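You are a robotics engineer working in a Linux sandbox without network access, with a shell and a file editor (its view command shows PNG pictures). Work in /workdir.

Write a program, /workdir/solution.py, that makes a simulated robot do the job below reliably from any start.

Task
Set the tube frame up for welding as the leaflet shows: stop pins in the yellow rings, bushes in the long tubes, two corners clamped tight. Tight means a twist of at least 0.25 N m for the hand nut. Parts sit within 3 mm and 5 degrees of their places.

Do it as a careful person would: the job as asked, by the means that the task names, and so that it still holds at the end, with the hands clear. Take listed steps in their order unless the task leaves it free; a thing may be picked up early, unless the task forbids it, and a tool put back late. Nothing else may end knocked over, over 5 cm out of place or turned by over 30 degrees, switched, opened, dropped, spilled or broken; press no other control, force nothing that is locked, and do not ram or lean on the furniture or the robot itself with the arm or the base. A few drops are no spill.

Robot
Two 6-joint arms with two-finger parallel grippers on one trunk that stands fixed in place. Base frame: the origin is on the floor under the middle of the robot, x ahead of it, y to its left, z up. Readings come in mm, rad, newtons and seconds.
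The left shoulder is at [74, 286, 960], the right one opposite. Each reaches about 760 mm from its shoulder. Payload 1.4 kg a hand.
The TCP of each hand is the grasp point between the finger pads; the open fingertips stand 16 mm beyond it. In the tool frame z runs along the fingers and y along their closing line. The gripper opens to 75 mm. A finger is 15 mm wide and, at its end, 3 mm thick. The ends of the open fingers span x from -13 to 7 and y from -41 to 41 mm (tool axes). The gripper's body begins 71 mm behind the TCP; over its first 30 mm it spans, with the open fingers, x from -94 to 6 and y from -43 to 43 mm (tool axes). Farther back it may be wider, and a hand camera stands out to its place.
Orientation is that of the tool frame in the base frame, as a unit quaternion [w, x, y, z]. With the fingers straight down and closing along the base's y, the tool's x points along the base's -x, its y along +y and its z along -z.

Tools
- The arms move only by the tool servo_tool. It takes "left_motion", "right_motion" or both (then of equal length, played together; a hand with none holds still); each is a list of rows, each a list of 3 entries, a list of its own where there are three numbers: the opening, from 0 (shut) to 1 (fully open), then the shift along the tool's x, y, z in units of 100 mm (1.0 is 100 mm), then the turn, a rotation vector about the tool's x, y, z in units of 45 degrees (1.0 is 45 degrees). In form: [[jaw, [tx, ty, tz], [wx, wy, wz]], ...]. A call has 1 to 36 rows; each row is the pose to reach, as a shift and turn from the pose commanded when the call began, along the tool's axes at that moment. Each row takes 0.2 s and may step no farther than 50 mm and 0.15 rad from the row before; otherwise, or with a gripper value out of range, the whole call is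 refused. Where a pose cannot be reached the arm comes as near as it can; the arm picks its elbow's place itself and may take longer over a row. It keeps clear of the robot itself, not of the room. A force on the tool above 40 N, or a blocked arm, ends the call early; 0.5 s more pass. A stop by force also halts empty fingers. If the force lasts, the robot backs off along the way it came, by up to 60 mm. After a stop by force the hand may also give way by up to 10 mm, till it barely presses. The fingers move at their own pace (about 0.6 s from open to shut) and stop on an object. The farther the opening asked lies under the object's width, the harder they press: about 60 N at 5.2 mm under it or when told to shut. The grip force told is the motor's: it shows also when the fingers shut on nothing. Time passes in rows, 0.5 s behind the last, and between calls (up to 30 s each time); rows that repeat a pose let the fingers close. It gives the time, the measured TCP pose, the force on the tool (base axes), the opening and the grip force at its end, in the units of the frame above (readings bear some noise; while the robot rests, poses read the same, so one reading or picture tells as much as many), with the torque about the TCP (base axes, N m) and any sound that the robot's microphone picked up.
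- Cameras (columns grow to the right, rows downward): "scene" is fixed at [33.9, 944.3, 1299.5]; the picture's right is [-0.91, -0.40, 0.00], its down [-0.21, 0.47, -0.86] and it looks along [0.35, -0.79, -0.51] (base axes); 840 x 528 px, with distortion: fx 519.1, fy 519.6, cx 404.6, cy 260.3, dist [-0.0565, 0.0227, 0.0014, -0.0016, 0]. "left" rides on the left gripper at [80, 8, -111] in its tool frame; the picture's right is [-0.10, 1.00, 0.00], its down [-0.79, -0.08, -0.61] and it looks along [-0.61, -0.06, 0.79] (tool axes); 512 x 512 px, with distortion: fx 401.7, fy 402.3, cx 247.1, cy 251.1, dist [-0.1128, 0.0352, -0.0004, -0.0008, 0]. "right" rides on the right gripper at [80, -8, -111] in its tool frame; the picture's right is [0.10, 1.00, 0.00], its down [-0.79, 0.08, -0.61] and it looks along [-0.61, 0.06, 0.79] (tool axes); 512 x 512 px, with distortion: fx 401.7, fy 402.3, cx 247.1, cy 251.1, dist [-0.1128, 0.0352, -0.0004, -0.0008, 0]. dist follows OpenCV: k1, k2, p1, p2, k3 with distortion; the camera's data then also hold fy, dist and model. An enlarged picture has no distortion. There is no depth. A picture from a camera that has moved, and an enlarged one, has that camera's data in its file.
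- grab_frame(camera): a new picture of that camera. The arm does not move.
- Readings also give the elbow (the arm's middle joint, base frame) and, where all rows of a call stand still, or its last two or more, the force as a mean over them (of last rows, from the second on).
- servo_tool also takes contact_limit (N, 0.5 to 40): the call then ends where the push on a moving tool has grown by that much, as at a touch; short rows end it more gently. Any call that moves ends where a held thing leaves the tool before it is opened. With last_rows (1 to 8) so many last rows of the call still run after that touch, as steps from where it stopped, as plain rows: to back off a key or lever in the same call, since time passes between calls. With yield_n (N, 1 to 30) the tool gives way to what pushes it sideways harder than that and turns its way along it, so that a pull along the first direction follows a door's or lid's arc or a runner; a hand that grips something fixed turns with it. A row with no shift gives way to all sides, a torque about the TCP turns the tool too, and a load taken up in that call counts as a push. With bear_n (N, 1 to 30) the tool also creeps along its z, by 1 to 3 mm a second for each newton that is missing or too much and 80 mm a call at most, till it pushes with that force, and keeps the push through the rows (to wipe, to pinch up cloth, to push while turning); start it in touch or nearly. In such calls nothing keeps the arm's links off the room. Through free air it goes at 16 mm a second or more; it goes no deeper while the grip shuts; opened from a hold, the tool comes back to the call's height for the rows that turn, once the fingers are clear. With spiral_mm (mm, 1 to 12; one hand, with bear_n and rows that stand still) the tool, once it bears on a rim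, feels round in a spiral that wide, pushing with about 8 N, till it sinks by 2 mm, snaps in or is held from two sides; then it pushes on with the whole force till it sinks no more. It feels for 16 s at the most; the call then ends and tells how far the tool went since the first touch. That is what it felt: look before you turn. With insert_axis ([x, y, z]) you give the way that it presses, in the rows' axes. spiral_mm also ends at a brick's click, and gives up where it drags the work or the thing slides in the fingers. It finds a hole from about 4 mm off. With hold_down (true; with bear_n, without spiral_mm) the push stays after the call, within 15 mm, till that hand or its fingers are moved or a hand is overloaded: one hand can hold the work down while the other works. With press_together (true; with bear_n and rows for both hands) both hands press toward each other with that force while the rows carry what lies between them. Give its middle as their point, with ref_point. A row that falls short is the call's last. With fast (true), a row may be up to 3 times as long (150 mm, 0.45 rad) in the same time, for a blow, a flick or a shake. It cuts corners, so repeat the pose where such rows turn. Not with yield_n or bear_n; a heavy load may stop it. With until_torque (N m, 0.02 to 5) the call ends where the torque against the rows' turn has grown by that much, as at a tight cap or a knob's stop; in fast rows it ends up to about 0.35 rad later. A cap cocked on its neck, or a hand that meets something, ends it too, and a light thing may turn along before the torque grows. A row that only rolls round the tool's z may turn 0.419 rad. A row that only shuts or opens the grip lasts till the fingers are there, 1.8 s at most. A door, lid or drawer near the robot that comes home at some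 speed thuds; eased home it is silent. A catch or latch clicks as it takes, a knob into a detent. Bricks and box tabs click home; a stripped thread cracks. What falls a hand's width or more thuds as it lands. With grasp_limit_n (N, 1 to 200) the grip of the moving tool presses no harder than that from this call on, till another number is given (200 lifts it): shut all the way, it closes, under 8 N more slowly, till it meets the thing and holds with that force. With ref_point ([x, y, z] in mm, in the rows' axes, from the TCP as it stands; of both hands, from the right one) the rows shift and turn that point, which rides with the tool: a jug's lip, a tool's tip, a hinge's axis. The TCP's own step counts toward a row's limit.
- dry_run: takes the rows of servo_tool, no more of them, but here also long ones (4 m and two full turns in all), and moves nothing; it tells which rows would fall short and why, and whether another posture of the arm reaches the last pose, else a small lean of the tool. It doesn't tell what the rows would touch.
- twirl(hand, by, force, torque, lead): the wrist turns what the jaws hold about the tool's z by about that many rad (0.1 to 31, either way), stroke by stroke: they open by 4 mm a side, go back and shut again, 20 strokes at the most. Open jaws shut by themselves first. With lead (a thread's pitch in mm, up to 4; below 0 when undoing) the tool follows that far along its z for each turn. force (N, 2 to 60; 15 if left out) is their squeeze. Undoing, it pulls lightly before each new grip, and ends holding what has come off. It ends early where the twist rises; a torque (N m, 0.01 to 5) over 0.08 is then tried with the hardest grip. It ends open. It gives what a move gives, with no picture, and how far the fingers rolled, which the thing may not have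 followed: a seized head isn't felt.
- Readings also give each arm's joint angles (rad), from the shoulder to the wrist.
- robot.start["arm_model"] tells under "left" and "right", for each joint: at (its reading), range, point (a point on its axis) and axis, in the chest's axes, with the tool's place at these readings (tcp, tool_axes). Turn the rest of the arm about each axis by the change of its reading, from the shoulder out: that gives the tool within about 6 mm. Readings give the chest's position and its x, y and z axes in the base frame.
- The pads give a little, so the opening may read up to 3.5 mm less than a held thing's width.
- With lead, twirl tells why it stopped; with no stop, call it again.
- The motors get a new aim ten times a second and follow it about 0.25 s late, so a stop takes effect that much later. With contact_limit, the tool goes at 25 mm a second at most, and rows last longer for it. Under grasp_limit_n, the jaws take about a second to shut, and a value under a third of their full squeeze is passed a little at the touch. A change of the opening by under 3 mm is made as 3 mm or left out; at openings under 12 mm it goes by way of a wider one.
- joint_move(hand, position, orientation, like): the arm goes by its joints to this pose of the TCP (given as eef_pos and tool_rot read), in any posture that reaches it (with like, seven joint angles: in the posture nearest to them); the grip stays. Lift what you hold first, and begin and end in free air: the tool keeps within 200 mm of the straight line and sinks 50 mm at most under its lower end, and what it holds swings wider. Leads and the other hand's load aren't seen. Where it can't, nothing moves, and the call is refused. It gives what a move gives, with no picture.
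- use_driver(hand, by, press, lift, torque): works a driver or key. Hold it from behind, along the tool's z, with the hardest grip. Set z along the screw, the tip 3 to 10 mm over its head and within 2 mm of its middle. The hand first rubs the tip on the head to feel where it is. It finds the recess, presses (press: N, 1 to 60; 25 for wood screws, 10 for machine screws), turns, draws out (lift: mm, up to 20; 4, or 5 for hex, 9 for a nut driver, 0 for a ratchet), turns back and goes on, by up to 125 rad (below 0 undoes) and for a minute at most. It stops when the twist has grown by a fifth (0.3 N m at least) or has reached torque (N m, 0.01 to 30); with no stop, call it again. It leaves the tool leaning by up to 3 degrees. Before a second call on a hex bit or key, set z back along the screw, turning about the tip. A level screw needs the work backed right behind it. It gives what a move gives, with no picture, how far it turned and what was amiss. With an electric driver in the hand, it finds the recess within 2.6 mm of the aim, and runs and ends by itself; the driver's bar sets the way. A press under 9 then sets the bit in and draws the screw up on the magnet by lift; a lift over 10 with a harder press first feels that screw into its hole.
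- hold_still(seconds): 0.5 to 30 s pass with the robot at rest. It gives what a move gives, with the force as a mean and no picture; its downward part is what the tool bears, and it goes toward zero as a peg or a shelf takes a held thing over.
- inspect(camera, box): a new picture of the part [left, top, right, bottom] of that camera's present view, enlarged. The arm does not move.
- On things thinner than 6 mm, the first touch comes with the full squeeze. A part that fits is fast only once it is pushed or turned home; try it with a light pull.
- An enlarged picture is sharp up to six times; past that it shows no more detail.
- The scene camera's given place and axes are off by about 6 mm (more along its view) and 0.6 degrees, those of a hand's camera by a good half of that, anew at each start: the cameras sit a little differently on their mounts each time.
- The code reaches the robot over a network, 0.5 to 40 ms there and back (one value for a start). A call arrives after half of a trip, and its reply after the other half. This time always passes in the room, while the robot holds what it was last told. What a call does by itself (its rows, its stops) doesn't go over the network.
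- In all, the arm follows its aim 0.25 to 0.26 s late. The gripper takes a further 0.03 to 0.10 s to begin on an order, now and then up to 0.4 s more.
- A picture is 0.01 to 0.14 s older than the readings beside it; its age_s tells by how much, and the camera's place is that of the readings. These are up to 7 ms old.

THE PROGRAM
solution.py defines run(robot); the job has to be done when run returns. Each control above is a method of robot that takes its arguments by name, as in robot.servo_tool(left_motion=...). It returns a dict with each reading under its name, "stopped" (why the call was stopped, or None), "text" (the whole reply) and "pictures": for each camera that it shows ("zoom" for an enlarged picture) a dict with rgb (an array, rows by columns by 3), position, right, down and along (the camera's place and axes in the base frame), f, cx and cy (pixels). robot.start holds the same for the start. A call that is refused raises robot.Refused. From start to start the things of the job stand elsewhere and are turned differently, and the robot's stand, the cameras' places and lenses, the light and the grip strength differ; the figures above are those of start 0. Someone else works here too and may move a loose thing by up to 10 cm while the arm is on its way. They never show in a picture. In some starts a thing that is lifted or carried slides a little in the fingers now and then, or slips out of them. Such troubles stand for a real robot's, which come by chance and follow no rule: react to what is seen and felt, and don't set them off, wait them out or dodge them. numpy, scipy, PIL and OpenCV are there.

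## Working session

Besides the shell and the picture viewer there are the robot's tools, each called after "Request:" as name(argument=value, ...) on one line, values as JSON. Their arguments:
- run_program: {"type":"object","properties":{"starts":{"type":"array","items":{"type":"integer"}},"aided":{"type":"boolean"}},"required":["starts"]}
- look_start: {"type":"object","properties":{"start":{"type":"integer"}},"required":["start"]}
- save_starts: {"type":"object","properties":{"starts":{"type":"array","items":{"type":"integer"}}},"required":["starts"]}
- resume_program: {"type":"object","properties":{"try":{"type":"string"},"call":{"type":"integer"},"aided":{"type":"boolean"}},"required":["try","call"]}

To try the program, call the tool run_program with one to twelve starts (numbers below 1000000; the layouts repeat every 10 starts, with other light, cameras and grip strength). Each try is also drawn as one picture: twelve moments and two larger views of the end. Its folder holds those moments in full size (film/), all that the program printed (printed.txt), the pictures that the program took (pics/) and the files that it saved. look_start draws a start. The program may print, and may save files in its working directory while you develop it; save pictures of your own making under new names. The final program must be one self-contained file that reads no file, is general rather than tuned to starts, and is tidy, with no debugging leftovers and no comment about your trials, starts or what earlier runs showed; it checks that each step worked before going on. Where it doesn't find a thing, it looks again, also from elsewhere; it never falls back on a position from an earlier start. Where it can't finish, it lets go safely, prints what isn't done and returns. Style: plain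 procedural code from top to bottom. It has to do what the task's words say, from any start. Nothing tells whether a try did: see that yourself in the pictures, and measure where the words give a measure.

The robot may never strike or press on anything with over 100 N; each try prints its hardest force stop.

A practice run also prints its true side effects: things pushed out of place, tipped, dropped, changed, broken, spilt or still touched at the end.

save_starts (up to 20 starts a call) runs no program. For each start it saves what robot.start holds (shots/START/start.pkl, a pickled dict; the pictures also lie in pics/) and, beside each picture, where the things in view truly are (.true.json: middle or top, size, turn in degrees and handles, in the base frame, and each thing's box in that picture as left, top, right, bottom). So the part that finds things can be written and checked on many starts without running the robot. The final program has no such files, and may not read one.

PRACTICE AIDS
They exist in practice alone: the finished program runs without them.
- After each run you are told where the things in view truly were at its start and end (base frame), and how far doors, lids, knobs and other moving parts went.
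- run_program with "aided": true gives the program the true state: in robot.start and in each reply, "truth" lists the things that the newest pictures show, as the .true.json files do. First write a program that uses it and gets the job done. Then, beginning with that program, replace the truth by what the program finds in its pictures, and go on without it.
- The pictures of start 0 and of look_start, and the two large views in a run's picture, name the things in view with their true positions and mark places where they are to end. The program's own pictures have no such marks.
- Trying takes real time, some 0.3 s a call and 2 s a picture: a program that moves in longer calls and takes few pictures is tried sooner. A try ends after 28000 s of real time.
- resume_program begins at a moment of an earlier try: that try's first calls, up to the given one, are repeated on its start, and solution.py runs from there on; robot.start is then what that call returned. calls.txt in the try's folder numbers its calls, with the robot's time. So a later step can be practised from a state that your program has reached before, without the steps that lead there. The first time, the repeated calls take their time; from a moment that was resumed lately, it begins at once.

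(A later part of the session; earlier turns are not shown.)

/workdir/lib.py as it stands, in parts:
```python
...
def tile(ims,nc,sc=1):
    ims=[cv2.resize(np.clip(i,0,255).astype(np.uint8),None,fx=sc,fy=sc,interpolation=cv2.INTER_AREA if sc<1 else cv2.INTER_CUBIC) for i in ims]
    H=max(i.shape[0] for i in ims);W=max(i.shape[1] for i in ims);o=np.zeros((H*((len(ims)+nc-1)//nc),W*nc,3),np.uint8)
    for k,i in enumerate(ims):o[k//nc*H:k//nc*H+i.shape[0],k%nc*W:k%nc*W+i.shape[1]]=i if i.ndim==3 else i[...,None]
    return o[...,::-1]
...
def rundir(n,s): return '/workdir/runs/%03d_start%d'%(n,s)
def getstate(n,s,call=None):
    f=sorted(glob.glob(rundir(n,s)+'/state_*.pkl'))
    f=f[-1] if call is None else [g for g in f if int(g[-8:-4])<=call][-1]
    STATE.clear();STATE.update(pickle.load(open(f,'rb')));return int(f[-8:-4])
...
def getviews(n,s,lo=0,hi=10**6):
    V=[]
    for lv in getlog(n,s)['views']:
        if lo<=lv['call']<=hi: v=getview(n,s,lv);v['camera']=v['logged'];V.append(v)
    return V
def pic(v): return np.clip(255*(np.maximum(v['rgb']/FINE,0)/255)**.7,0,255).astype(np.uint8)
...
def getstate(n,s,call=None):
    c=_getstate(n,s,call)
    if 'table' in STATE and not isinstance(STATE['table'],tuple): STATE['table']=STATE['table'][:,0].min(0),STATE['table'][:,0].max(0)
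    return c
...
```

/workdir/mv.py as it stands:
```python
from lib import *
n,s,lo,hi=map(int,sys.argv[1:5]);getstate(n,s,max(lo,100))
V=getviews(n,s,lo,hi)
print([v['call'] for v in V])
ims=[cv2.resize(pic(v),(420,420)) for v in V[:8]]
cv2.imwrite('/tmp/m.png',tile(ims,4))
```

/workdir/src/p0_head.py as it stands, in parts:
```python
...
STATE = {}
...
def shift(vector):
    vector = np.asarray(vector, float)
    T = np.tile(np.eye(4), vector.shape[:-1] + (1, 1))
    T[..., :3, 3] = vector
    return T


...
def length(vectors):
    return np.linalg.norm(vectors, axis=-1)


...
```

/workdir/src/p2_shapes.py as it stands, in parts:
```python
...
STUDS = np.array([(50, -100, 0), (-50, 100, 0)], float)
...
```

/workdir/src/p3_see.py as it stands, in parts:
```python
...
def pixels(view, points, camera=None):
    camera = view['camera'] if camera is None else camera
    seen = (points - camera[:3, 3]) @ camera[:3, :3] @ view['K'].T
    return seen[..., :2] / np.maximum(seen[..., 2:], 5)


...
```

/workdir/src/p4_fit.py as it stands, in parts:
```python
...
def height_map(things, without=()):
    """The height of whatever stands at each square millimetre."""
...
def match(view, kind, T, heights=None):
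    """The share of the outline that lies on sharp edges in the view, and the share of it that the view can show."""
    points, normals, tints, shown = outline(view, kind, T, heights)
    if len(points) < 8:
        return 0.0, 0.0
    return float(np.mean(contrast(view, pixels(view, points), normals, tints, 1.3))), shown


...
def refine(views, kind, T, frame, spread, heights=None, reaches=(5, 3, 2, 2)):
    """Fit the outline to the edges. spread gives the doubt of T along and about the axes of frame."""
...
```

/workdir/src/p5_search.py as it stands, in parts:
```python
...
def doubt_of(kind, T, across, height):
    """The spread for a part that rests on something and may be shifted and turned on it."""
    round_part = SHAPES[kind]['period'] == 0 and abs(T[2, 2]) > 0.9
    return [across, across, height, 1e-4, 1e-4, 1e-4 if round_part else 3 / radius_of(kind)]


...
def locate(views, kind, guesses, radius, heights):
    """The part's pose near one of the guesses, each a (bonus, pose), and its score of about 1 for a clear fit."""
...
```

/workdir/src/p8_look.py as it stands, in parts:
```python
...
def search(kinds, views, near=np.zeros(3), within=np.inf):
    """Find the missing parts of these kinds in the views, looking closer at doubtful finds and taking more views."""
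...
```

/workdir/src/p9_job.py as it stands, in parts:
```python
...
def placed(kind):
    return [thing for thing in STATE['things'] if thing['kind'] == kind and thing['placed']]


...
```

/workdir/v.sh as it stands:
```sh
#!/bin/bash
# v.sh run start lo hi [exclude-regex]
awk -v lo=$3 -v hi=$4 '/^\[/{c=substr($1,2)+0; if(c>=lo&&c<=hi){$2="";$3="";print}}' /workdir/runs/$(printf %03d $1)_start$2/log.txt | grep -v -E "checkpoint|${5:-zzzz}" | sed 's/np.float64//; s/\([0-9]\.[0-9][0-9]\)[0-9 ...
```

```bash
cd /workdir; cat > t97.py <<'E'
from lib import *
getstate(29,90,747)
V=getviews(29,90,725,781)
print([v['call'] for v in V])
ims=[]
for v in V:
    if v['call'] in (757,769,771,774) or 730<v['call']<740:
        st=STUDS[1] if v['call']>750 else STUDS[0]
        c=pixels(v,(st+35*Z)[None])[0];r=v['K'][0,0]*42/length(st+35*Z-v['camera'][:3,3]);s=200/r
        im=cv2.warpAffine(pic(v),np.array([[s,0,200-s*c[0]],[0,s,200-s*c[1]]]),(400,400),flags=cv2.INTER_CUBIC);ims.append(im[::-1,::-1])
cv2.imwrite('/tmp/m.png',tile(ims,5))
E
python3 t97.py; for a in "24 78 705 790" "26 87 515 560"; do ./v.sh $a 'settled|sight |trim|shove' 150 | head -32; echo; done
```

```text
[726, 734, 747, 749, 757, 769, 771, 774, 778, 780]
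[706 PUT bar 0.95 [-0. 0. -0.38] [ 0.48 0.97 -0.27]
[706 MOVE bar [ 81.84 -555.87 -27. ] [-50. 100.] right 2.4 [38/0>38/0 gaps [8, 8]]
[708 seen bar 1.0 [ 0. -0. -0.01] [ 0.18 -0.07 -0.74]
[711 closed 21.6 [ 1.33 0.38 1.72 0.27 -0.17 -0.13]
[715 grip 0.98 1.0 [-0.28 0.28 -0.1 -0.06]
[724 dip [ 1.17 -1.49 4.24] [-0.21 -0.25 -6.62 0.33 0.56 0.06] [ 0.01 -0.34 -0.25 -1.93 -0.02 -0.01]
[725 pushed [ 1.98 0.74 11.17 0.25 -0.08 0.06] [-0.04 0.53 1.01 -3.51 -0.11 -0.03]
[726 pushed [ 2.64 -0.76 11.37 0.31 -0.25 0.19] [ 0.03 0.69 1.18 -4.28 -0.11 -0.03]
[731 PUT bar 1.0 [ 0. -0. -0.01] [ 1.15 2.55 10.29]
[742 INSPECT long tube 0.96 [-75.81 0.43 12.41] 89.9 0.67 0.1
[742 INSPECT long tube 0.98 [75.78 -0.92 12.34] -90.02 1.05 0.02
[742 INSPECT short tube 0.91 [ 0.54 125.92 12.43] 0.03 0.82 0.03
[742 INSPECT short tube 0.93 [ -1.18 -125.52 12.46] -179.72 1.2 0.28
[742 INSPECT bar 0.67 [-49.02 96.15 32.01] 44.91 3.98 0.09
[742 INSPECT bar 0.91 [ 50.06 -99.31 32.03] 44.72 0.69 0.28
[742 NUDGE bar left [32. 0. 11.5] [8]
[744 seen bar 0.98 [-0. 0. 0.14] [0.85 6.69 7.57]
[747 closed 21.6 [ 0.75 -0.32 -0.06 -0.32 -0.56 0.04]
[747 wanted [-0.98 3.85] 0.09
[770 INSPECT long tube 0.99 [-75.8 0.44 12.4 ] 89.89 0.68 0.11
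[770 INSPECT long tube 1.02 [75.81 -0.58 12.36] -89.99 0.79 0.01
[770 INSPECT short tube 0.97 [ 0.53 125.87 12.45] 0.03 0.78 0.03
[770 INSPECT short tube 0.98 [ -1.09 -125.49 12.4 ] -179.68 1.12 0.32
[770 INSPECT bar 0.93 [-50.16 100.6 32.01] 44.79 0.62 0.21
[770 INSPECT bar 0.92 [ 49.94 -99.48 32.06] 44.69 0.53 0.31
[770 MOVE washer [-162.61 -486.25 -29.5 ] [ 50. -100.] right 1.3 [29/0>29/0 gaps [8, 8]]
[772 seen washer 0.98 [ 0. -0. 0.] [ 1.18 -2.52 -0.12]
[777 closed 24.2 [ 0.77 0.89 -1.28 -0.12 0.22 -0.31]
[780 grip -0.09 0.85 [-1.02 0.12 -0.61 0.02]
[787 dip [ 0.68 -0.55 3.13] [ 1.6 -1.04 0.89 0.91 0.18 -0.01] [ 0.01 1.15 0.53 -0.43 0.04 0.08]
[788 pushed [ 8.79 -2.18 21.61 1.23 -1.61 -0.25] [-0.01 1.14 2.55 -1.49 0.02 0.07]
[789 grip 0.8 0.78 [-0.26 0.03 0.36 -0.03]

[515 INSPECT long tube 0.95 [-75.39 0.73 12.52] 89.9 0.73 0.1
[515 INSPECT long tube 1.01 [75.84 -0.07 12.51] -90.05 0.54 0.05
[515 INSPECT short tube 0.99 [ 0.93 124.72 12.57] 0.26 1.1 0.26
[515 INSPECT short tube 0.94 [ 1.09 -125.38 12.54] -179.78 1.09 0.22
[515 MOVE bar [ 16.45 -246.4 -27. ] [ 50. -100.] right 0.3 [0/0>0/0 gaps [8, 8]]
[520 seen bar 0.99 [ 0. -0. -0.25] [-0.11 -1.34 -1.4 ]
[523 closed 21.6 [ 0.33 1.13 -0.28 -0.11 -0.16 -0.19]
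[528 grip 0.89 0.88 [ 0.09 -0.03 -0.57 0.16]
[533 dip [ 2.34 -1.66 7.02] [-0.93 -0.04 -6.15 -0.3 1.06 -0.48] [ 0.11 0.54 -0.92 1.23 0.67 -0.07]
[534 pushed [ 1.33 -1.45 10.22 0.27 0.57 -0.54] [ 0.05 1.35 0.59 -1.18 0.53 -0.11]
[535 pushed [ 0.84 -2.01 10.21 0.26 0.56 -0.5 ] [ 0.12 1.28 0.92 -2.22 0.54 -0.05]
[539 PUT bar 0.9 [0. 0. 0.58] [3.57 2.65 5.75]
[539 DRAG bar [ 337.05 -338.29 -27. ] [ 0. -0. 1.] right 13.36 10.21 8 [-65. 0. 0.] [ 30. 60. -75.]
[542 seen bar 1.0 [ 0. -0. 0.24] [ 2.13 -3.56 0.96]
[547 touch [ 1.5 -2.92 8.39 -0.01 0.66 -0.76] [-0.09 1.25 -1.54 0.97 -0.1 -0.01]
[549 drawn [-3.44 -1.56 -4.63] [-0.22 -0.61 0.73 1.07 0.24 0.02]
[558 REVIEWED 3 {'bar': 0} [('bar', (0.92), array([ 317., -343., -27.]), array([ 0., -0., 1.]))]
[558 DRAGGED [ 317.09 -343.29 -27. 108.99 0. -0. 1. ] [ 307.39 -340.87 -27. 126.71 0. -0. 1. ]
[558 DRAG bar [ 317.09 -343.29 -27. ] [ 0. -0. 1.] right 4.84 4.0 14 [-23.49 -8.55 0. ] [350. 50. 75.]
[560 seen bar 0.85 [ 0. -0. -0.01] [ 1.24 0.27 -1.25]
```

View /tmp/m.png

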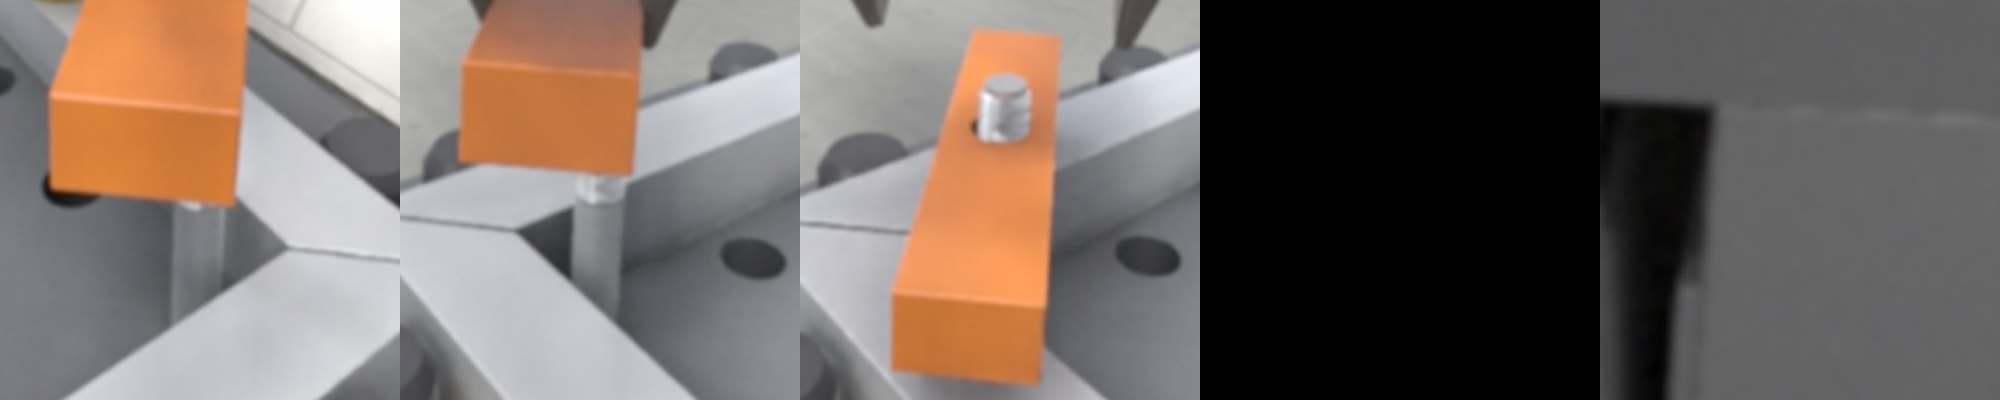

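```bash
cd /workdir; cat src/p4*.py; python3 - <<'E'
import glob,re
import numpy as np
rows=[]
for f in sorted(glob.glob('runs/02[0-9]_start*/log.txt')):
    last=None
    for l in open(f):
        m=re.search(r'pushed \[(.*?)\]',l)
        if m: last=[float(a) for a in m.group(1).split()]
        m=re.search(r'PUT bar (\S+) \[(.*)\] \[(.*)\]',l)
        if m and last: rows.append((round(last[2],1),round(float(m.group(3).split()[2]),1)))
        if 'MOVE' in l: last=None
print(len(rows),[r for r in sorted(rows) if r[0]>3])
E
```

```text
# ---------------------------------------------------------------- heights of the scene

CORNER, CELLS = np.array([-450.0, -800.0]), (1600, 950)


def part(kind, T, **more):
    return dict(kind=kind, T=T, placed=False, **more)


def solids_of(thing):
    return [carry(thing['T'], solid) for solid in SHAPES[thing['kind']]['solids']]


def raise_to(heights, solid):
    corners = np.round((solid[:, :2] - CORNER) * 16).astype(np.int32)
    cv2.fillConvexPoly(heights, cv2.convexHull(corners), float(solid[:, 2].max()), shift=4)


def height_map(things, without=()):
    """The height of whatever stands at each square millimetre."""
    solids = [box((-127.5, 127.5), (-177.5, 177.5), (0,))] + [circle(5, STUD_TOP) + stud for stud in STUDS]
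    solids.append(carry(STATE['floor'], box((-200, 172), (-400, 400), (842,))))
    for thing in things:
        if not any(thing is other for other in without):
            solids += solids_of(thing) + [carry(thing['T'], extra) for extra in SHAPES[thing['kind']].get('extras', [])]
    heights = np.full(CELLS, TABLE, np.float32)
    for solid in sorted(solids, key=lambda solid: solid[:, 2].max()):
        raise_to(heights, solid)
    return heights


def height_at(heights, points):
    cells = (points[..., :2] - CORNER + 0.5).astype(int)
    return heights[cells[..., 1].clip(0, CELLS[0] - 1), cells[..., 0].clip(0, CELLS[1] - 1)]


def disc(radius):
    return cv2.getStructuringElement(cv2.MORPH_ELLIPSE, (2 * radius + 1,) * 2)


def widen(heights, margin):
    return cv2.dilate(heights, disc(margin))


# ---------------------------------------------------------------- finding parts by their outlines

def spread_along(view, loop, spacing):
    """Points at even steps in the picture round a closed loop, and the way the loop runs at each."""
    loop = np.vstack([loop, loop[:1]])
    runs = np.diff(pixels(view, loop), axis=0)
    ends = np.r_[0, np.cumsum(length(runs) + 1e-6)]
    at = np.linspace(0, ends[-1], int(np.clip(ends[-1] / spacing, 10, 160)), endpoint=False) + 0.01
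    points = np.stack([np.interp(at, ends, column) for column in loop.T], 1)
    runs = runs[np.searchsorted(ends, at).clip(1, len(runs)) - 1]
    return points, np.stack([runs[:, 1], -runs[:, 0]], 1) / (length(runs)[:, None] + 1e-9)


def in_sight(view, points, heights):
    towards = view['camera'][:3, 3] - points
    sight = points + np.multiply.outer(np.arange(2, 80, 3), towards / length(towards)[..., None])
    return (sight[..., 2] > height_at(heights, sight) - 0.5).all(0)


def outline(view, kind, T, heights=None):
    """Points on the part's edges as the view shows them, their outward normals and the tint that falls there."""
    shape = SHAPES[kind]
    spacing = max(2.5, view['K'][0, 0] * 2.0 / length(T[:3, 3] - view['camera'][:3, 3]))
    found = []
    solids = [carry(T, solid) for solid in shape.get('seen', shape['solids'])]
    flats = [pixels(view, solid).astype(np.float32) for solid in solids]
    orders = [cv2.convexHull(flat, returnPoints=False)[:, 0] for flat in flats]
    for index, (solid, order) in enumerate(zip(solids, orders)):
        points, normals = spread_along(view, solid[order], spacing)
        beside, keep = pixels(view, points) + normals, np.ones(len(points), bool)
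        for other in range(len(solids)):
            if other != index:
                corners = flats[other][orders[other]]
                runs, to = np.roll(corners, -1, 0) - corners, beside[:, None] - corners
                keep &= (runs[:, 0] * to[..., 1] - runs[:, 1] * to[..., 0] < 0).any(1)
        found.append((points[keep], normals[keep], np.tile(shape['tint'], (keep.sum(), 1))))
    for loop, normal in shape['faces']:
        towards = view['camera'][:3, 3] - carry(T, loop).mean(0)
        if towards @ T[:3, :3] @ normal > 0.1 * length(towards):
            points, normals = spread_along(view, carry(T, loop), spacing)
            found.append((points, -normals, np.tile(BRIGHT * shape['tint'].any(), (len(points), 1))))
    points, normals, tints = (np.vstack(column) for column in zip(*found))
    keep = visible(view, pixels(view, points)) & ((points - view['camera'][:3, 3]) @ view['camera'][:3, 2] > 30)
    if heights is not None:
        keep &= in_sight(view, points, heights)
    return points[keep], normals[keep], tints[keep], keep.mean()


def fall(steps, tints):
    """Colour steps as drops of their tints; where the tint is nil, a step of any kind counts."""
    return np.where(tints.any(-1), (steps * tints).sum(-1), length(steps) / 3 ** 0.5)


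def contrast(view, uv, normals, tints, gap):
    """How clear an edge of the right kind and direction lies at each point: about 1 for a clear one."""
    inner, outer = colours_at(view, uv - gap * normals), colours_at(view, uv + gap * normals)
    drop, light = fall(inner - outer, tints), (inner + outer) @ BRIGHT / 2
    if tints.any():
        return np.clip(drop / (0.26 * light + 3), -0.5, 1)
    runs = gap * normals[:, ::-1] * [1, -1]
    along = fall(colours_at(view, uv - runs) - colours_at(view, uv + runs), tints)
    noise = view['grain'] + 0.01 * light + 0.1
    return np.clip((1.15 * drop ** 2 - 1.8 * along ** 2) / (drop ** 2 + noise ** 2), -0.4, 1.1)


def match(view, kind, T, heights=None):
    """The share of the outline that lies on sharp edges in the view, and the share of it that the view can show."""
    points, normals, tints, shown = outline(view, kind, T, heights)
    if len(points) < 8:
        return 0.0, 0.0
    return float(np.mean(contrast(view, pixels(view, points), normals, tints, 1.3))), shown


def edge_misses(view, kind, T, nudges, reach, heights):
    """Per outline point: how it moves with each nudge of the part, how far off the nearest edge lies within the
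    reach, and the weight of that."""
    points, normals, tints, _ = outline(view, kind, T, heights)
    if len(points) < 8:
        return np.zeros((0, len(nudges) + 2))
    uv, offsets = pixels(view, points), np.linspace(-reach, reach, 21)
    colours = colours_at(view, uv[:, None] + normals[:, None] * offsets[:, None], cv2.INTER_CUBIC)
    falls = fall(-np.gradient(colours, offsets, axis=1), tints[:, None])
    miss, slope = steepest(falls, offsets, 1 - 0.5 * (offsets / reach) ** 2)
    trust = np.clip(slope / (0.05 * colours.mean((1, 2)) + 1), 0, 1) ** 2 * min(1, 30 / len(points)) / 0.1
    return np.c_[((pixels(view, carry(nudges, points)) - uv) * normals).sum(-1).T, miss, trust]


def refine(views, kind, T, frame, spread, heights=None, reaches=(5, 3, 2, 2)):
    """Fit the outline to the edges. spread gives the doubt of T along and about the axes of frame."""
    spread, step, start = np.array(spread, float), np.zeros(6), inverse(frame) @ T
    for reach in reaches:
        nudges = frame @ pose_of((step + 0.01 * np.eye(6)) * spread) @ start @ inverse(T)
        rows = np.vstack([edge_misses(view, kind, T, nudges, reach, heights) for view in views])
        effect, miss, trust, change = rows[:, :6] / 0.01, rows[:, 6], rows[:, 7], np.zeros(6)
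        for scale in np.array([1, 0.5, 0.3, 0.2, 0.2]) * reach:
            weight = trust / (1 + ((miss - effect @ change) / scale) ** 2) ** 2
            change = np.linalg.solve((effect.T * weight) @ effect + np.eye(6), effect.T @ (weight * miss) - step)
        step = step + change
        T = frame @ pose_of(step * spread) @ start
    return T


112 [(4.5, 1.7), (9.8, 0.5), (9.8, 0.8), (9.9, -0.3), (9.9, 0.1), (9.9, 1.4), (10.1, 0.0), (10.2, -0.1), (10.2, 0.2), (10.2, 0.6), (10.2, 5.8), (10.3, -0.2), (10.3, 0.2), (10.4, -0.2), (10.4, 0.1), (10.4, 0.2), (10.4, 0.2), (10.4, 0.2), (10.4, 0.3), (10.4, 2.0), (10.5, -0.3), (10.5, 0.1), (10.5, 9.5), (10.6, 0.0), (10.8, -0.5), (10.8, 0.8), (10.8, 1.9), (10.8, 10.1), (10.9, -0.0), (10.9, 0.1), (11.0, -0.4), (11.1, -0.2), (11.1, 0.5), (11.1, 1.1), (11.2, 0.6), (11.3, 0.2), (11.4, 0.1), (11.4, 0.2), (11.4, 10.3), (18.3, 2.9), (23.5, 0.3), (23.6, -0.2)]
```

```bash
cd /workdir; cat src/p5*.py
```

```text
BEARERS = ('rack', 'long tube', 'short tube')


def radius_of(kind):
    return length(np.vstack(SHAPES[kind]['solids'])[:, :2]).max()


def best_views(views, kind, T, heights, count=3):
    views = [view for view in views if length(view['camera'][:3, 3] - T[:3, 3]) < 700
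             and abs(pixels(view, T[None, :3, 3]) - 280).max() < 400]
    worth = np.array([outline(view, kind, T, heights)[3] / length(view['camera'][:3, 3] - T[:3, 3]) ** 2
                      for view in views])
    return [views[index] for index in np.argsort(-worth)[:count] if worth[index] > 0.12 * worth.max()]


def slide(views, kind, T, offsets, step, heights):
    """The best of the poses that the offsets make of T, and how well it fits all the views."""
    total, count = np.zeros(len(offsets)), 10.0
    for view in views:
        points, normals, tints, _ = outline(view, kind, T, heights)
        if len(points):
            every = slice(None, None, 1 + len(points) // 70)
            uv = pixels(view, points[every] + offsets[:, None])
            gap = max(1.5, 0.8 * step * view['K'][0, 0] / length(view['camera'][:3, 3] - T[:3, 3]))
            total += (contrast(view, uv, normals[every], tints[every], gap) * visible(view, uv)).sum(1)
            count += uv.shape[1]
    return total.max() / count, shift(offsets[total.argmax()]) @ T


def square(radius, step, first=X, second=Y):
    line = np.arange(-round(radius / step), round(radius / step) + 1) * step
    return (line[:, None, None] * first + line[:, None] * second).reshape(-1, 3)


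def doubt_of(kind, T, across, height):
    """The spread for a part that rests on something and may be shifted and turned on it."""
    round_part = SHAPES[kind]['period'] == 0 and abs(T[2, 2]) > 0.9
    return [across, across, height, 1e-4, 1e-4, 1e-4 if round_part else 3 / radius_of(kind)]


def spot_again(view, thing):
    """Like locate for one close view, which may be a flat one: there a wrong height looks like a long way off."""
    kind, T, heights = thing['kind'], thing['T'], height_map(STATE['things'], [thing])
    ray = unit(T[:3, 3] - view['camera'][:3, 3])
    across = unit(np.cross(ray, Z))
    up = np.cross(across, ray)
    T = slide([view], kind, T, square(8, 2, across, up * [1, 1, 0.3] / (up ** 2 @ [1, 1, 0.3])), 2, heights)[1]
    T = refine([view], kind, T, shift(T[:3, 3]), doubt_of(kind, T, 2, 1.1), heights)
    return match(view, kind, T, heights)[0], T


def ends_fit(views, thing):
    """How well the ends and the hole of a long part fit. Its sides fit no worse when it has slid along its length."""
    kind, T, fits = thing['kind'], thing['T'], [np.ones(4)]
    for view in views if span_of(kind) else []:
        points, normals, tints, _ = outline(view, kind, T, height_map(STATE['things'], [thing]))
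        uv = pixels(view, points)
        runs = pixels(view, points + T[:3, 0]) - uv
        crosswise = abs((runs * normals).sum(1)) > 0.3 * length(runs)
        fits.append(contrast(view, uv[crosswise], normals[crosswise], tints[crosswise], 2))
    return np.concatenate(fits).mean()


def locate(views, kind, guesses, radius, heights):
    """The part's pose near one of the guesses, each a (bonus, pose), and its score of about 1 for a clear fit."""
    views = best_views(views, kind, guesses[0][1], heights)
    if not views:
        return 0.0, guesses[0][1]
    slid = sorted(((bonus, *slide(views, kind, T, square(radius, 3), 3, heights)) for bonus, T in guesses),
                  key=lambda found: -found[0] - found[1])
    results = []
    for bonus, _, T in slid[:4]:
        fits = [refine([view], kind, T, shift(T[:3, 3]), doubt_of(kind, T, 2.5, 0.7), heights) for view in views]
        scores, shown = np.array([match(view, kind, fit, heights) for view, fit in zip(views, fits)]).T
        best = fits[np.argmax(scores * np.minimum(shown, 0.7) - 0.03 * np.arange(len(fits)))]
        best[2, 3] = T[2, 3]
        results.append((bonus + scores @ shown / (shown.sum() + 0.08), bonus, best))
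    score, bonus, T = max(results, key=lambda found: found[0])
    return score - bonus, T


def ways_to_rest(kind, spot, yaw, support):
    """Guesses for a part seen at the spot; yaw is known for long parts only. Rare ways have a malus."""
    shape, guesses = SHAPES[kind], []
    rests = shape['rests'] + [(0, shape['rests'][0][1] - shape['shank'])] if 'shank' in shape and support > TABLE \
        else shape['rests']
    for roll, middle in rests:
        if radius_of(kind) > 40:
            yaws = yaw + np.add.outer([0, np.pi][:shape['period'] // 180], np.array([-4, 0, 4]) / radius_of(kind))
        else:
            yaws = np.arange(0, max(shape['period'], 1) if roll % 180 == 0 else 360, 15) * DEG
        bonus = 0 if roll == 0 or ('shank' in shape and roll < 180) else -0.08
        guesses += [(bonus, shift([*spot[:2], support + middle]) @ spin(Z, angle) @ spin(X, roll * DEG))
                    for angle in yaws.ravel()]
    return guesses


def propped(kind, T, heights):
    """The pose in which a long part comes to rest on what lies beneath it, when it is let down over T."""
    pitch, roll, _ = box(range(-42, 43, 2), range(-40, 41, 5), (0,)).T * DEG
    side = np.pi / 2 * round(np.arctan2(T[2, 1], T[2, 2]) / (np.pi / 2))
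    poses = shift(T[:3, 3]) @ spin(Z, yaw_of(T)) @ spin(Y, pitch) @ spin(X, side + roll)
    lifts = overlap(heights, poses, part_points(kind), 0)
    return shift(lifts.min() * Z) @ poses[lifts.argmin()]


def locate_propped(views, kind, spot, yaw, heights):
    """Like locate, for a long part that has fallen across something."""
    finds = []
    for flip, (roll, _) in itertools.product(range(0, SHAPES[kind]['period'], 180), SHAPES[kind]['rests']):
        T = shift(spot) @ spin(Z, yaw + flip * DEG) @ spin(X, roll * DEG)
        near = best_views(views, kind, T, None, 4)
        if not near:
            return 0.0, T
        for radius in (21, 9):
            T = slide(near, kind, propped(kind, T, heights), square(radius, 3), 3, heights)[1]
        T = refine(near, kind, T, T, [4, 3, 3, 0.15, 0.06, 0.04], heights, (8, 6, 4, 3, 2))
        finds.append(locate(near, kind, [(0, T)], 3, heights))
    return max(finds, key=lambda found: found[0])


def likeness(rgb, seen, kind):
    """How much each cell of a top view, 3 mm wide, looks like the part."""
    shape, grey = SHAPES[kind], rgb @ BRIGHT
    hue, colourful, _ = cv2.split(cv2.cvtColor(np.maximum(rgb, 1), cv2.COLOR_RGB2HSV))
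    if shape['hue'] is not None:
        return np.exp(-(((hue - shape['hue'] + 180) % 360 - 180) / 14) ** 2) * np.clip(colourful * 5 - 1.5, 0, 1)
    if kind == 'pin':
        ground = cv2.morphologyEx((grey * seen).astype(np.float32), cv2.MORPH_CLOSE, disc(8))
        return np.clip((1 - grey / (ground + 1) - 0.1) / 0.3, 0, 1) * np.clip(4 - colourful * 7, 0, 1)
    ground = cv2.morphologyEx(np.where(seen, grey, 255).astype(np.float32), cv2.MORPH_OPEN, disc(8))
    return np.clip((grey / (ground + 1) - 1.05) / 0.25, 0, 1) * np.clip(3 - colourful * 7, 0, 1)


def top_view(views, kind, cells, bearers=None):
    """The likeness of each cell, over all the views. Given the heights of the bearers, the tubes among them and the
    plate's holes are blotted out, since they make a tube that lies across them hard to tell."""
    total, weight = np.zeros(cells.shape[:2]), 0.02
    for view in views:
        uv, ray = pixels(view, cells), view['camera'][:3, 3] - cells
        seen = visible(view, uv) & (length(ray) < 700)
        if seen.any():
            worth, rgb, clear = seen * (300 / length(ray)) ** 3, colours_at(view, uv), True
            if bearers is not None:
                rgb = cv2.morphologyEx(rgb, cv2.MORPH_CLOSE, disc(3))
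                clear = height_at(bearers, cells + ray * (25 - cells[..., 2:]) / ray[..., 2:]) < 20
            total, weight = total + worth * clear * likeness(rgb, seen, kind), weight + worth
    return (total / weight).astype(np.float32)


def stencil(kind, yaw):
    """A filter for top views that answers to the part's shape against a ground unlike it."""
    size = int(radius_of(kind) / 3) + 6
    inside = np.zeros((2 * size + 1,) * 2, np.float32)
    corners = carry(spin(Z, yaw), np.vstack(SHAPES[kind]['solids']))[:, :2] / 3 + size
    cv2.fillConvexPoly(inside, cv2.convexHull(np.round(corners).astype(np.int32)), 1)
    rim = cv2.dilate(inside, np.ones((9, 9))) - cv2.dilate(inside, np.ones((3, 3)))
    weights = inside / inside.sum() - 0.7 * rim / rim.sum()
    if kind == 'washer':
        weights[size - 1:size + 2, size - 1:size + 2] -= 0.5 / 9
    return weights


def likely_spots(views, kind, near, within, fallen=False):
    """Places whose look from above resembles the part, the best first, as (spot, yaw, support). A fallen part may
    lie at any height."""
    xs, ys = np.arange(-270, 420, 3.0), np.arange(-690, 690, 3.0)
    cells = np.stack(np.broadcast_arrays(xs, ys[:, None], 0.0), -1)
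    bearers = height_map([thing for thing in STATE['things'] if thing['kind'] in BEARERS])
    level, cover, peaks = height_at(bearers, cells), height_at(height_map(STATE['things']), cells), []
    yaws = np.arange(0, np.pi, 5 / radius_of(kind)) if span_of(kind) else np.zeros(1)
    for support in (TABLE, -17.0, 0.0, 13.0, 25.0) if fallen else (TABLE, 0.0, 25.0):
        if fallen:
            level = np.full(cover.shape, support)
            borne = (cover < support + 26) & (support < widen(cover, int(radius_of(kind) / 3) + 6) + 3)
        else:
            borne = (abs(level - support) < 6) & (cover < level + 2)
        borne &= length(cells[..., :2] - near[:2]) < within
        if not borne.any():
            continue
        top = support + (24 if 'shank' in SHAPES[kind] else 2 * SHAPES[kind]['rests'][0][1])
        picture = top_view(views, kind, cells + top * Z, bearers if fallen and 'tube' in kind else None)
        answers = np.array([cv2.filter2D(picture, -1, stencil(kind, yaw)) for yaw in yaws])
        answer = answers.max(0) * borne
        answer[(cells[..., 0] < -215) | (abs(cells[..., 1]) > 620)] *= 0.4
        for _ in range(80):
            row, column = at = np.unravel_index(answer.argmax(), answer.shape)
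            if answer[at] < 0.1:
                break
            peaks.append((answer[at], cells[at], yaws[answers[:, row, column].argmax()], level[at]))
            answer[max(0, row - 6):row + 7, max(0, column - 6):column + 7] = 0
    return [peak[1:] for peak in sorted(peaks, key=lambda peak: -peak[0])]


def resting_finds(views, kind, near, within):
    """Fits of the part, one by one, at the likely spots where it would rest flat on the table or on a bearer."""
    for spot, yaw, support in likely_spots(views, kind, near, within)[:70 if kind == 'pin' else 20]:
        heights = height_map(STATE['things'])
        if height_at(heights, spot) <= support + 8:
            score, T = locate(views, kind, ways_to_rest(kind, spot, yaw, support), 21, heights)
            thing = part(kind, T, score=score)
            sunk = height_at(heights, T[:3, 3]) - np.vstack(solids_of(thing))[:, 2].min()
            if -4 < sunk < 4 + SHAPES[kind].get('shank', 0) * (support > TABLE and T[2, 2] > 0.9):
                yield thing


def fallen_finds(views, kind, near, within):
    """Fits of a long part that may have fallen across others, the best first. As the edges of those can pass for
    its sides, its ends have to fit too."""
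    heights, ranked = height_map(STATE['things']), []
    finds = [(0.05, thing) for thing in resting_finds(views, kind, near, within)]
    for spot, yaw, _ in likely_spots(views, kind, near, within, True)[:12]:
        score, T = locate_propped(views, kind, spot, yaw, heights)
        finds.append((0, part(kind, T, score=score)))
    for bonus, thing in finds:
        ends = ends_fit(best_views(views, kind, thing['T'], heights, 5), thing)
        ranked.append((bonus + thing['score'] + 0.4 * ends, dict(thing, score=min(thing['score'], 0.35 + 0.6 * ends))))
    return [thing for _, thing in sorted(ranked, key=lambda one: -one[0])]


def has_its_colour(views, thing):
    """Whether a find is grey or coloured as its kind is. A bush has nearly the outline of a pin."""
    kind, T, colours = thing['kind'], thing['T'], [np.ones((1, 3))]
    for view in best_views(views, kind, T, None):
        uv = pixels(view, carry(T, 0.6 * part_points(kind)))
        colours.append(colours_at(view, uv)[visible(view, uv)])
    rgb = np.median(np.vstack(colours), 0)
    return np.ptp(rgb) < 0.38 * rgb.max() if SHAPES[kind]['hue'] is None else np.ptp(rgb) > 0.2 * rgb.max()


def times_missed(T):
    """How often a close look or a grasp has found nothing at this place."""
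    return sum(length(place - T[:3, 3]) < 14 for place in STATE['empty'])


def has_room(thing, others):
    """Whether a find lies clear of the other things, rather than being one of them over again."""
    beneath = height_at(height_map(others), carry(thing['T'], 0.7 * part_points(thing['kind'])))
    return np.median(beneath) < thing['T'][2, 3] + (5 if 'shank' in SHAPES[thing['kind']] else 2)


def discover(views, kind, wanted, near, within, sure):
    """Add up to the wanted number of clear finds of this kind to the things. Gives the doubtful ones, best first.
    A find counts for less at a place that has proved empty."""
    things, unsure, doubtful = STATE['things'], [], []
    finds = fallen_finds if span_of(kind) and 'table' in STATE else resting_finds
    for thing in finds(views, kind, near, within):
        thing['score'] -= 0.08 * times_missed(thing['T'])
        if thing['score'] < 0.55 or not has_its_colour(views, thing) or not has_room(thing, things):
            continue
        if thing['score'] < sure:
            unsure.append(thing)
            continue
        things.append(thing)
        wanted -= 1
        if not wanted:
            return []
    for thing in sorted(unsure, key=lambda thing: -thing['score']):
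        if has_room(thing, things + doubtful):
            doubtful.append(thing)
    return doubtful


def mitre_misfits(views, tube, following, slides, heights):
    """For each pair of slides of two tubes along their lengths: how badly that fits the dark gap at their corner."""
    ends = [carry(one['T'], SHAPES[one['kind']]['solids'][0][corners]).mean(0)
            for one, corners in ((tube, [0, 3]), (following, [1, 2]))]
    across = unit((tube['T'] + following['T'])[:3, 0])
    first, second = slides[:, None] / 2 ** 0.5, (ends[1] - ends[0]) @ across + slides / 2 ** 0.5
    offsets, misfits = np.arange(-11, 11.1, 0.25), 2 * (first - second).clip(0) ** 2
    points = ends[0] + np.outer(offsets, across) + np.outer(np.arange(-11, 12, 2), np.cross(Z, across))[:, None]
    for view in views:
        uv, blur = pixels(view, points), 1.3 * length(view['camera'][:3, 3] - ends[0]) / view['K'][0, 0]
        rows = (visible(view, uv) & in_sight(view, points, heights))[:, 16:-16].all(1)
        if rows.sum() > 2:
            grey = np.median(colours_at(view, uv[rows]) @ BRIGHT, 0)
            dark = 1 - grey / cv2.morphologyEx(grey[None], cv2.MORPH_CLOSE, np.ones((1, 41), np.uint8))[0]
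            opens, closes = (np.tanh((offsets - edge[..., None]) / blur) for edge in (first, second))
            gap = (opens - closes).clip(0) / 2
            depth = np.clip(gap @ dark / ((gap ** 2).sum(-1) + 1e-9), 0.45, 0.9)
            misfits = misfits + ((dark - depth[..., None] * gap)[..., 12:-12] ** 2).sum(-1) / blur
    return misfits


def fit_mitres(views, tubes):
    """In the closed frame a tube's end looks like its neighbour's, so the four are slid to fit the gaps together."""
    tubes = sorted(tubes, key=lambda tube: -yaw_of(tube['T']))
    for tube in tubes:
        tube['T'] = tube['T'] @ shift(inverse(tube['T'])[0, 3] * X)
    slides, heights = np.arange(-7.5, 7.6, 0.3), height_map(STATE['things'], tubes)
    a, b, c, d = (np.float32(mitre_misfits(views, tube, following, slides, heights) + 0.001 * slides ** 2)
                  for tube, following in zip(tubes, tubes[1:] + tubes[:1]))
    totals = a[:, :, None, None] + b[:, :, None] + c + d.T[:, None, None]
    for tube, index in zip(tubes, np.unravel_index(totals.argmin(), totals.shape)):
        tube['T'] = tube['T'] @ shift(slides[index] * X)


def find_leaflet(views):
    T = shift([220, 0, TABLE + 6])
    views = best_views(views, 'leaflet', T, None, 6)
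    for radius, step, yaws in ((130, 12, np.arange(-28, 29, 4)), (12, 3, np.arange(-3, 4))):
        score, T = max((slide(views, 'leaflet', T @ spin(Z, yaw * DEG), square(radius, step), step, None)
                        for yaw in yaws), key=lambda found: found[0])
    return [part('leaflet', T, score=score)] if score > 0.4 else []
```

```bash
cd /workdir; cat > t101.py <<'E'
from lib import *
import re
def case(n,s):
    L=open(rundir(n,s)+'/log.txt').read().split('\n')
    calls=sorted({int(l.split()[0][1:]) for l in L if 'INSPECT bar' in l})
    cps=sorted(int(f[-8:-4]) for f in glob.glob(rundir(n,s)+'/state_*.pkl'))
    for c in calls[:-1][:2]:
        c0=max(k for k in cps if k<c);getstate(n,s,c0);V=getviews(n,s,c0+1,c);out=[]
        for th in placed('bar'):
            H=height_map(STATE['things'],[th]);r=[]
            for dz in (0,5,10):
                T=th['T'].copy();T[2,3]=32+dz
                sc,T=locate(V,'bar',[(0,T)],6,H)
                T=refine(V,'bar',T,shift(T[:3,3]),doubt_of('bar',T,1.5,2),H)
                m=np.array([match(v,'bar',T,H) for v in V]);r.append('%.2f z%.1f'%(m[:,0]@m[:,1]/m[:,1].sum(),T[2,3]))
            out.append(' '.join(r))
        print(n,s,c,len(V),' || '.join(out),flush=True)
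for n,s in [(29,90),(24,78),(26,87),(25,31)]+[(29,k) for k in (91,92,93,94,95,96,97,99)]+[(26,k) for k in (80,81,83,84,85,86,89)]: case(n,s)
E
timeout 570 python3 t101.py
```

```text
24 78 742 4 0.55 z34.1 0.96 z43.4 0.96 z43.5 || 0.93 z32.1 0.93 z32.1 0.91 z32.9
24 78 770 4 0.96 z32.0 0.96 z32.0 0.78 z36.5 || 0.95 z32.0 0.95 z32.1 0.54 z45.4
26 87 649 4 0.95 z43.5 0.96 z43.5 0.95 z43.6 || 0.96 z32.2 0.96 z32.2 0.90 z34.4
26 87 682 4 0.92 z32.3 0.84 z33.5 0.82 z33.7 || 0.93 z32.1 0.94 z32.2 0.93 z32.3
29 91 650 4 0.93 z32.3 0.93 z32.3 0.92 z33.0 || 0.92 z32.3 0.92 z32.3 0.59 z35.5
29 92 638 4 0.95 z32.2 0.94 z32.4 0.94 z32.6 || 0.93 z32.4 0.94 z32.5 0.93 z32.6
29 93 901 4 0.92 z32.2 0.92 z32.2 0.46 z45.5 || 0.97 z32.3 0.97 z32.3 0.42 z44.6
29 94 690 4 0.95 z32.0 0.94 z32.2 0.95 z32.6 || 0.90 z32.2 0.89 z32.4 0.90 z32.4
29 95 700 4 0.94 z32.3 0.94 z32.4 0.46 z45.8 || 0.91 z32.1 0.92 z32.2 0.91 z32.4
29 96 625 4 0.95 z32.0 0.95 z32.1 0.95 z32.4 || 0.92 z32.2 0.92 z32.1 0.92 z32.3
29 97 711 4 0.92 z32.1 0.92 z32.2 0.37 z42.6 || 0.95 z31.8 0.95 z31.9 0.94 z32.0
29 97 868 4 0.98 z32.1 0.98 z32.2 0.40 z42.0 || 0.93 z32.1 0.93 z32.1 0.93 z32.3
29 99 753 4 0.93 z32.4 0.93 z32.4 0.50 z41.2 || 0.94 z32.1 0.94 z32.1 0.32 z44.3
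26 80 628 4 0.92 z31.8 0.92 z32.1 0.90 z32.6 || 0.97 z31.5 0.96 z31.8 0.95 z32.0
26 81 639 4 0.95 z32.2 0.95 z32.3 0.38 z45.7 || 0.91 z32.3 0.91 z32.3 0.35 z45.1
26 83 676 4 0.93 z32.2 0.93 z32.2 0.46 z45.4 || 0.96 z32.1 0.96 z32.2 0.46 z45.1
26 84 699 4 0.93 z32.1 0.94 z32.2 0.93 z32.5 || 0.93 z32.2 0.93 z32.3 0.92 z32.9
26 85 791 4 0.93 z32.1 0.59 z35.7 0.44 z42.5 || 0.90 z32.0 0.90 z32.1 0.64 z37.5
26 86 896 4 0.94 z32.4 0.94 z32.4 0.32 z45.0 || 0.92 z32.2 0.92 z32.3 0.92 z32.7
26 89 695 4 0.92 z32.0 0.92 z32.1 0.53 z37.9 || 0.91 z32.5 0.90 z32.7 0.90 z32.9
```

```bash
cd /workdir; ./v.sh 29 98 500 2000 'settled|sight |trim|shove|pushed|dip' 170 | tail -52
```

```text
[526 PUT short tube 1.03 [-0. 0. 0.18] [ 2.1 -0.23 -0.38]
[526 MOVE short tube [ 68.94 481.08 -21.5 ] [ 0. 125.3] left 2.8 [-12/-12>0/0 gaps [8, 8]]
[528 seen short tube 1.04 [-0. 0. 0.13] [-1.19 -0.14 -1.02]
[532 closed 24.9 [-0.7 -1.9 1.89 0.47 -0.33 0.09]
[537 grip 0.92 0.93 [-0.12 -0.05 0.49 -1.25]
[552 PUT short tube 1.08 [ 0. -0. 0.58] [ 2.83 -0.04 -0.49]
[552 MOVE bush [ -50.55 -317.62 -15. ] [-75.1 0.02] right 0.7 [19/0>20/0 gaps [8, 8]]
[555 seen bush 0.98 [-0. 0. 0.] [-0.71 -0.34 -1.7 ]
[560 closed 22.6 [-0.38 0.75 -0.32 0.29 0.11 0.21]
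[563 grip 0.54 1.0 [-1.44 -0.02 0.08 -0.02]
[575 PUT bush 0.99 [ 0. 0. -0.] [ 0.58 0.48 -1.39]
[575 MOVE bush [ 273.72 -498.54 -15. ] [75.71 -0.82] right 4.6 [53/0>53/0 gaps [8, 5]]
[578 seen bush 0.71 [ 0. -0. 0.] [ 3.95 -0.26 -0.2 ]
[583 closed 22.8 [-0.57 -0.21 -1.57 -0.33 0.45 0.22]
[585 REPLY | stopped in row 1 (right hand): the held thing left the tool; the commanded pose is now the measured one
[585 MISHAP the right arm stopped: stopped in row 1 (right hand): the held thing left the tool; the commanded pose is now the measured one
[595 REVIEWED 3 {'bush': 0} [('bush', (0.94), array([ 331., -451., -15.]), array([ 0., -0., -1.]))]
[595 DRAG bush [ 331.37 -451.01 -15. ] [ 0. -0. -1.] right 18.55 15.26 8 [ -60. -103.92 0. ] [340. 72.5 75. ]
[597 seen bush 0.68 [-0. -0. 0.] [ 2.47 -1.05 -2.28]
[604 touch [-1.65 1.01 1.5 -0.13 0.48 0.33] [-0.1 0.9 -0.47 0.47 -0.07 0.02]
[606 drawn [ 4.45 2.2 10.99] [-0.23 -0.93 0.34 -0.88 -0.43 -0.41]
[616 REVIEWED 3 {'bush': 0} [('bush', (0.86), array([ 330., -487., -15.]), array([ 0., -0., -1.]))]
[616 DRAGGED [ 330.46 -487.37 -15. -0. 0. -0. -1. ] [ 271.37 -554.93 -15. 0. 0. -0. -1. ]
[616 DRAG bush [ 330.46 -487.37 -15. ] [ 0. -0. -1.] right 20.43 17.0 8 [-45. -77.94 0. ] [340. 72.5 75. ]
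[618 seen bush 0.83 [-0. -0. -0.] [ 1.86 -2.07 -0.47]
[621 touch [-0.38 0.53 0.6 -0.37 0.02 0.11] [ 0.2 0.74 -0.58 1.03 0.3 0.3 ]
[622 drawn [ 2.94 0.86 12.35] [-0.34 -1.26 0.61 -0.72 -0.73 -0.09]
[631 REVIEWED 3 {'bush': 0} [('bush', (0.8), array([ 328., -524., -15.]), array([ 0., -0., -1.]))]
[631 DRAGGED [ 327.63 -524.13 -15. 0. 0. -0. -1. ] [ 285.46 -565.31 -15. -0. 0. -0. -1. ]
[631 DRAG bush [ 327.63 -524.13 -15. ] [ 0. -0. -1.] right 23.6 20.0 8 [-15.63 88.63 0. ] [ 0. 72.5 -75. ]
[634 seen bush 0.78 [ 0. -0. -0.] [ 3.94 -1.19 -1.03]
[637 touch [-0.47 -1.23 2.15 0.72 0.32 0.05] [-0.1 0.81 -0.23 0.6 -0.08 0.05]
[638 drawn [ 1.43 -3.89 8.51] [ 0.15 -1.13 0.57 -0.75 0.31 0.26]
[649 REVIEWED 3 {'bush': 0} [('bush', (0.95), array([ 340., -488., -15.]), array([-0., 0., -1.]))]
[649 DRAGGED [ 339.76 -487.72 -15. 0. -0. 0. -1. ] [ 312. -435.5 -15. 0. 0. -0. -1. ]
[649 DRAG bush [ 339.76 -487.72 -15. ] [-0. 0. -1.] right 27.47 24.55 14 [ 4.34 -24.62 0. ] [ 0. 72.5 -90. ]
[652 seen bush 0.91 [-0. 0. -0.] [ 1.96 1.05 -1.25]
[655 touch [-0.41 -1.37 4.34 1.5 0.17 0.15] [-0.17 0.96 -0.85 0.53 -0.08 0.15]
[656 drawn [0.42 0.08 1.47] [-0.44 0.89 -0.48 0.6 -0.44 -0.4 ]
[676 REVIEWED 7 {'bush': 0} [('bush', (0.82), array([ 342., -508., -15.]), array([ 0., 0., -1.]))]
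[676 DRAGGED [ 341.56 -508.15 -15. 0. 0. 0. -1. ] [ 344.1 -512.34 -15. 0. -0. 0. -1. ]
[676 DRAG bush [ 341.56 -508.15 -15. ] [ 0. 0. -1.] right 30.52 27.84 14 [19.15 16.07 0. ] [340. 72.5 90. ]
[679 seen bush 0.64 [-0. -0. 0.] [ 1.79 -0.71 -0.76]
[683 touch [ 1.92 1.24 1.94 -0.05 -0.2 0.09] [ 0. 0.76 -0.33 0.7 -0.09 0.32]
[684 drawn [ 0.18 1.43 -0.53] [ 0.44 1.03 -0.69 0.76 0.26 0.41]
[713 REVIEWED 10 {'bush': 0} [('bush', (0.62), array([ 351., -493., -15.]), array([-0., 0., -1.]))]
[713 DRAGGED [ 351.45 -493.47 -15. 0. -0. 0. -1. ] [ 360.71 -492.08 -15. 0. 0. 0. -1. ]
[713 SEARCH bush [array([ 351.45, -493.47, -15. ])]
[754 SEARCH bush [array([ 351.93, -492.48, -15. ])]
[823 SEARCH bush [array([ 357.27, -490.7 , -23. ])]
[898 SEARCH bush [array([ 358.06, -491.35, -23. ])]
[932 memory 343 cpu 202.09 real 2031.89
```

```bash
cd /workdir; ./v.sh 29 99 335 420 'settled|sight |trim|shove' 230 | head -32;  python3 mv.py 29 99 343 375
```

```text
[337 dip [2.38 3.31 8.36] [ 0.95 1.5 -1.34 0.01 0.12 -0.04] [-0.17 -0.05 -0.62 0.17 -0.43 -0.2 ]
[341 PUT long tube 1.09 [-0. -0. -0.04] [ 3.76 -2.63 -0.12]
[341 MOVE long tube [ 3.34 309.06 -21.5 ] [75.3 0. ] left 4.1 [0/0>-17/-18 gaps [8, 5]]
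[343 seen long tube 1.09 [ 0. -0. -0.31] [ 0.31 -1.9 -0.38]
[348 closed 24.8 [ 1.06 0.36 1.44 0.52 -0.05 0.04]
[352 grip -0.0 0.08 [ 0.71 -0.19 0.81 2.7 ]
[352 MISHAP a long tube has turned in the fingers
[353 REPLY | stops so far: 1, the hardest at 40 N | stopped in row 4 (left hand): the force on the tool passed its limit at 40 N (the readings are from after the stop); the commanded pose is now the measured one
[353 MISHAP the left arm stopped: stopped in row 4 (left hand): the force on the tool passed its limit at 40 N (the readings are from after the stop); the commanded pose is now the measured one
[364 REVIEWED 3 {'long tube': 0} [('long tube', (0.9), array([-107., 285., -22.]), array([-0.75, 0.67, 0. ]))]
[364 MOVE long tube [-107.3 284.67 -21.5 ] [-125. 325.] left 11.0 [-10/0>-55/55 gaps [8, 5]] ROUGH 25
[366 seen long tube 1.08 [-0. 0.05 -0. ] [-0.2 -0.17 -0.03]
[369 closed 24.8 [ 0.95 0.75 0.14 -0.07 -0.22 -0.26]
[385 dip [3.88 3.02 5.79] [3.16 5.41 4.18 2.62 2.58 3.41] [-0.07 0.81 0.07 1.73 -1.63 2.48]
[386 pushed [5.18 6.64 2.21 1.67 2.24 3.04] [ 0.05 0.29 -0.04 -0.06 -1.25 2.26]
[392 PUT long tube 0.98 [ 0. 0. -3.2] [ 9.39 3.79 -0.33]
[392 MOVE long tube [-115.61 328.79 -21.5 ] [75.3 0. ] left 2.6 [-9/0>-15/-12 gaps [8, 8]]
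[396 seen long tube 1.05 [ 0. 0. -0.04] [ 2.36 -3.5 -0.68]
[403 closed 24.8 [ 1.06 0.21 -1.03 0.08 1.45 -0.1 ]
[408 grip 0.99 1.0 [ 0.16 0.12 -0.12 -0.47]
[420 dip [-0.83 -2.59 7.14] [ 1.22 -2.99 -0.25 0.24 -0.03 0.43] [-0.2 -0.23 -0.55 -1.88 1.77 0.14]
[343, 352, 359, 362, 364, 366, 375]
```

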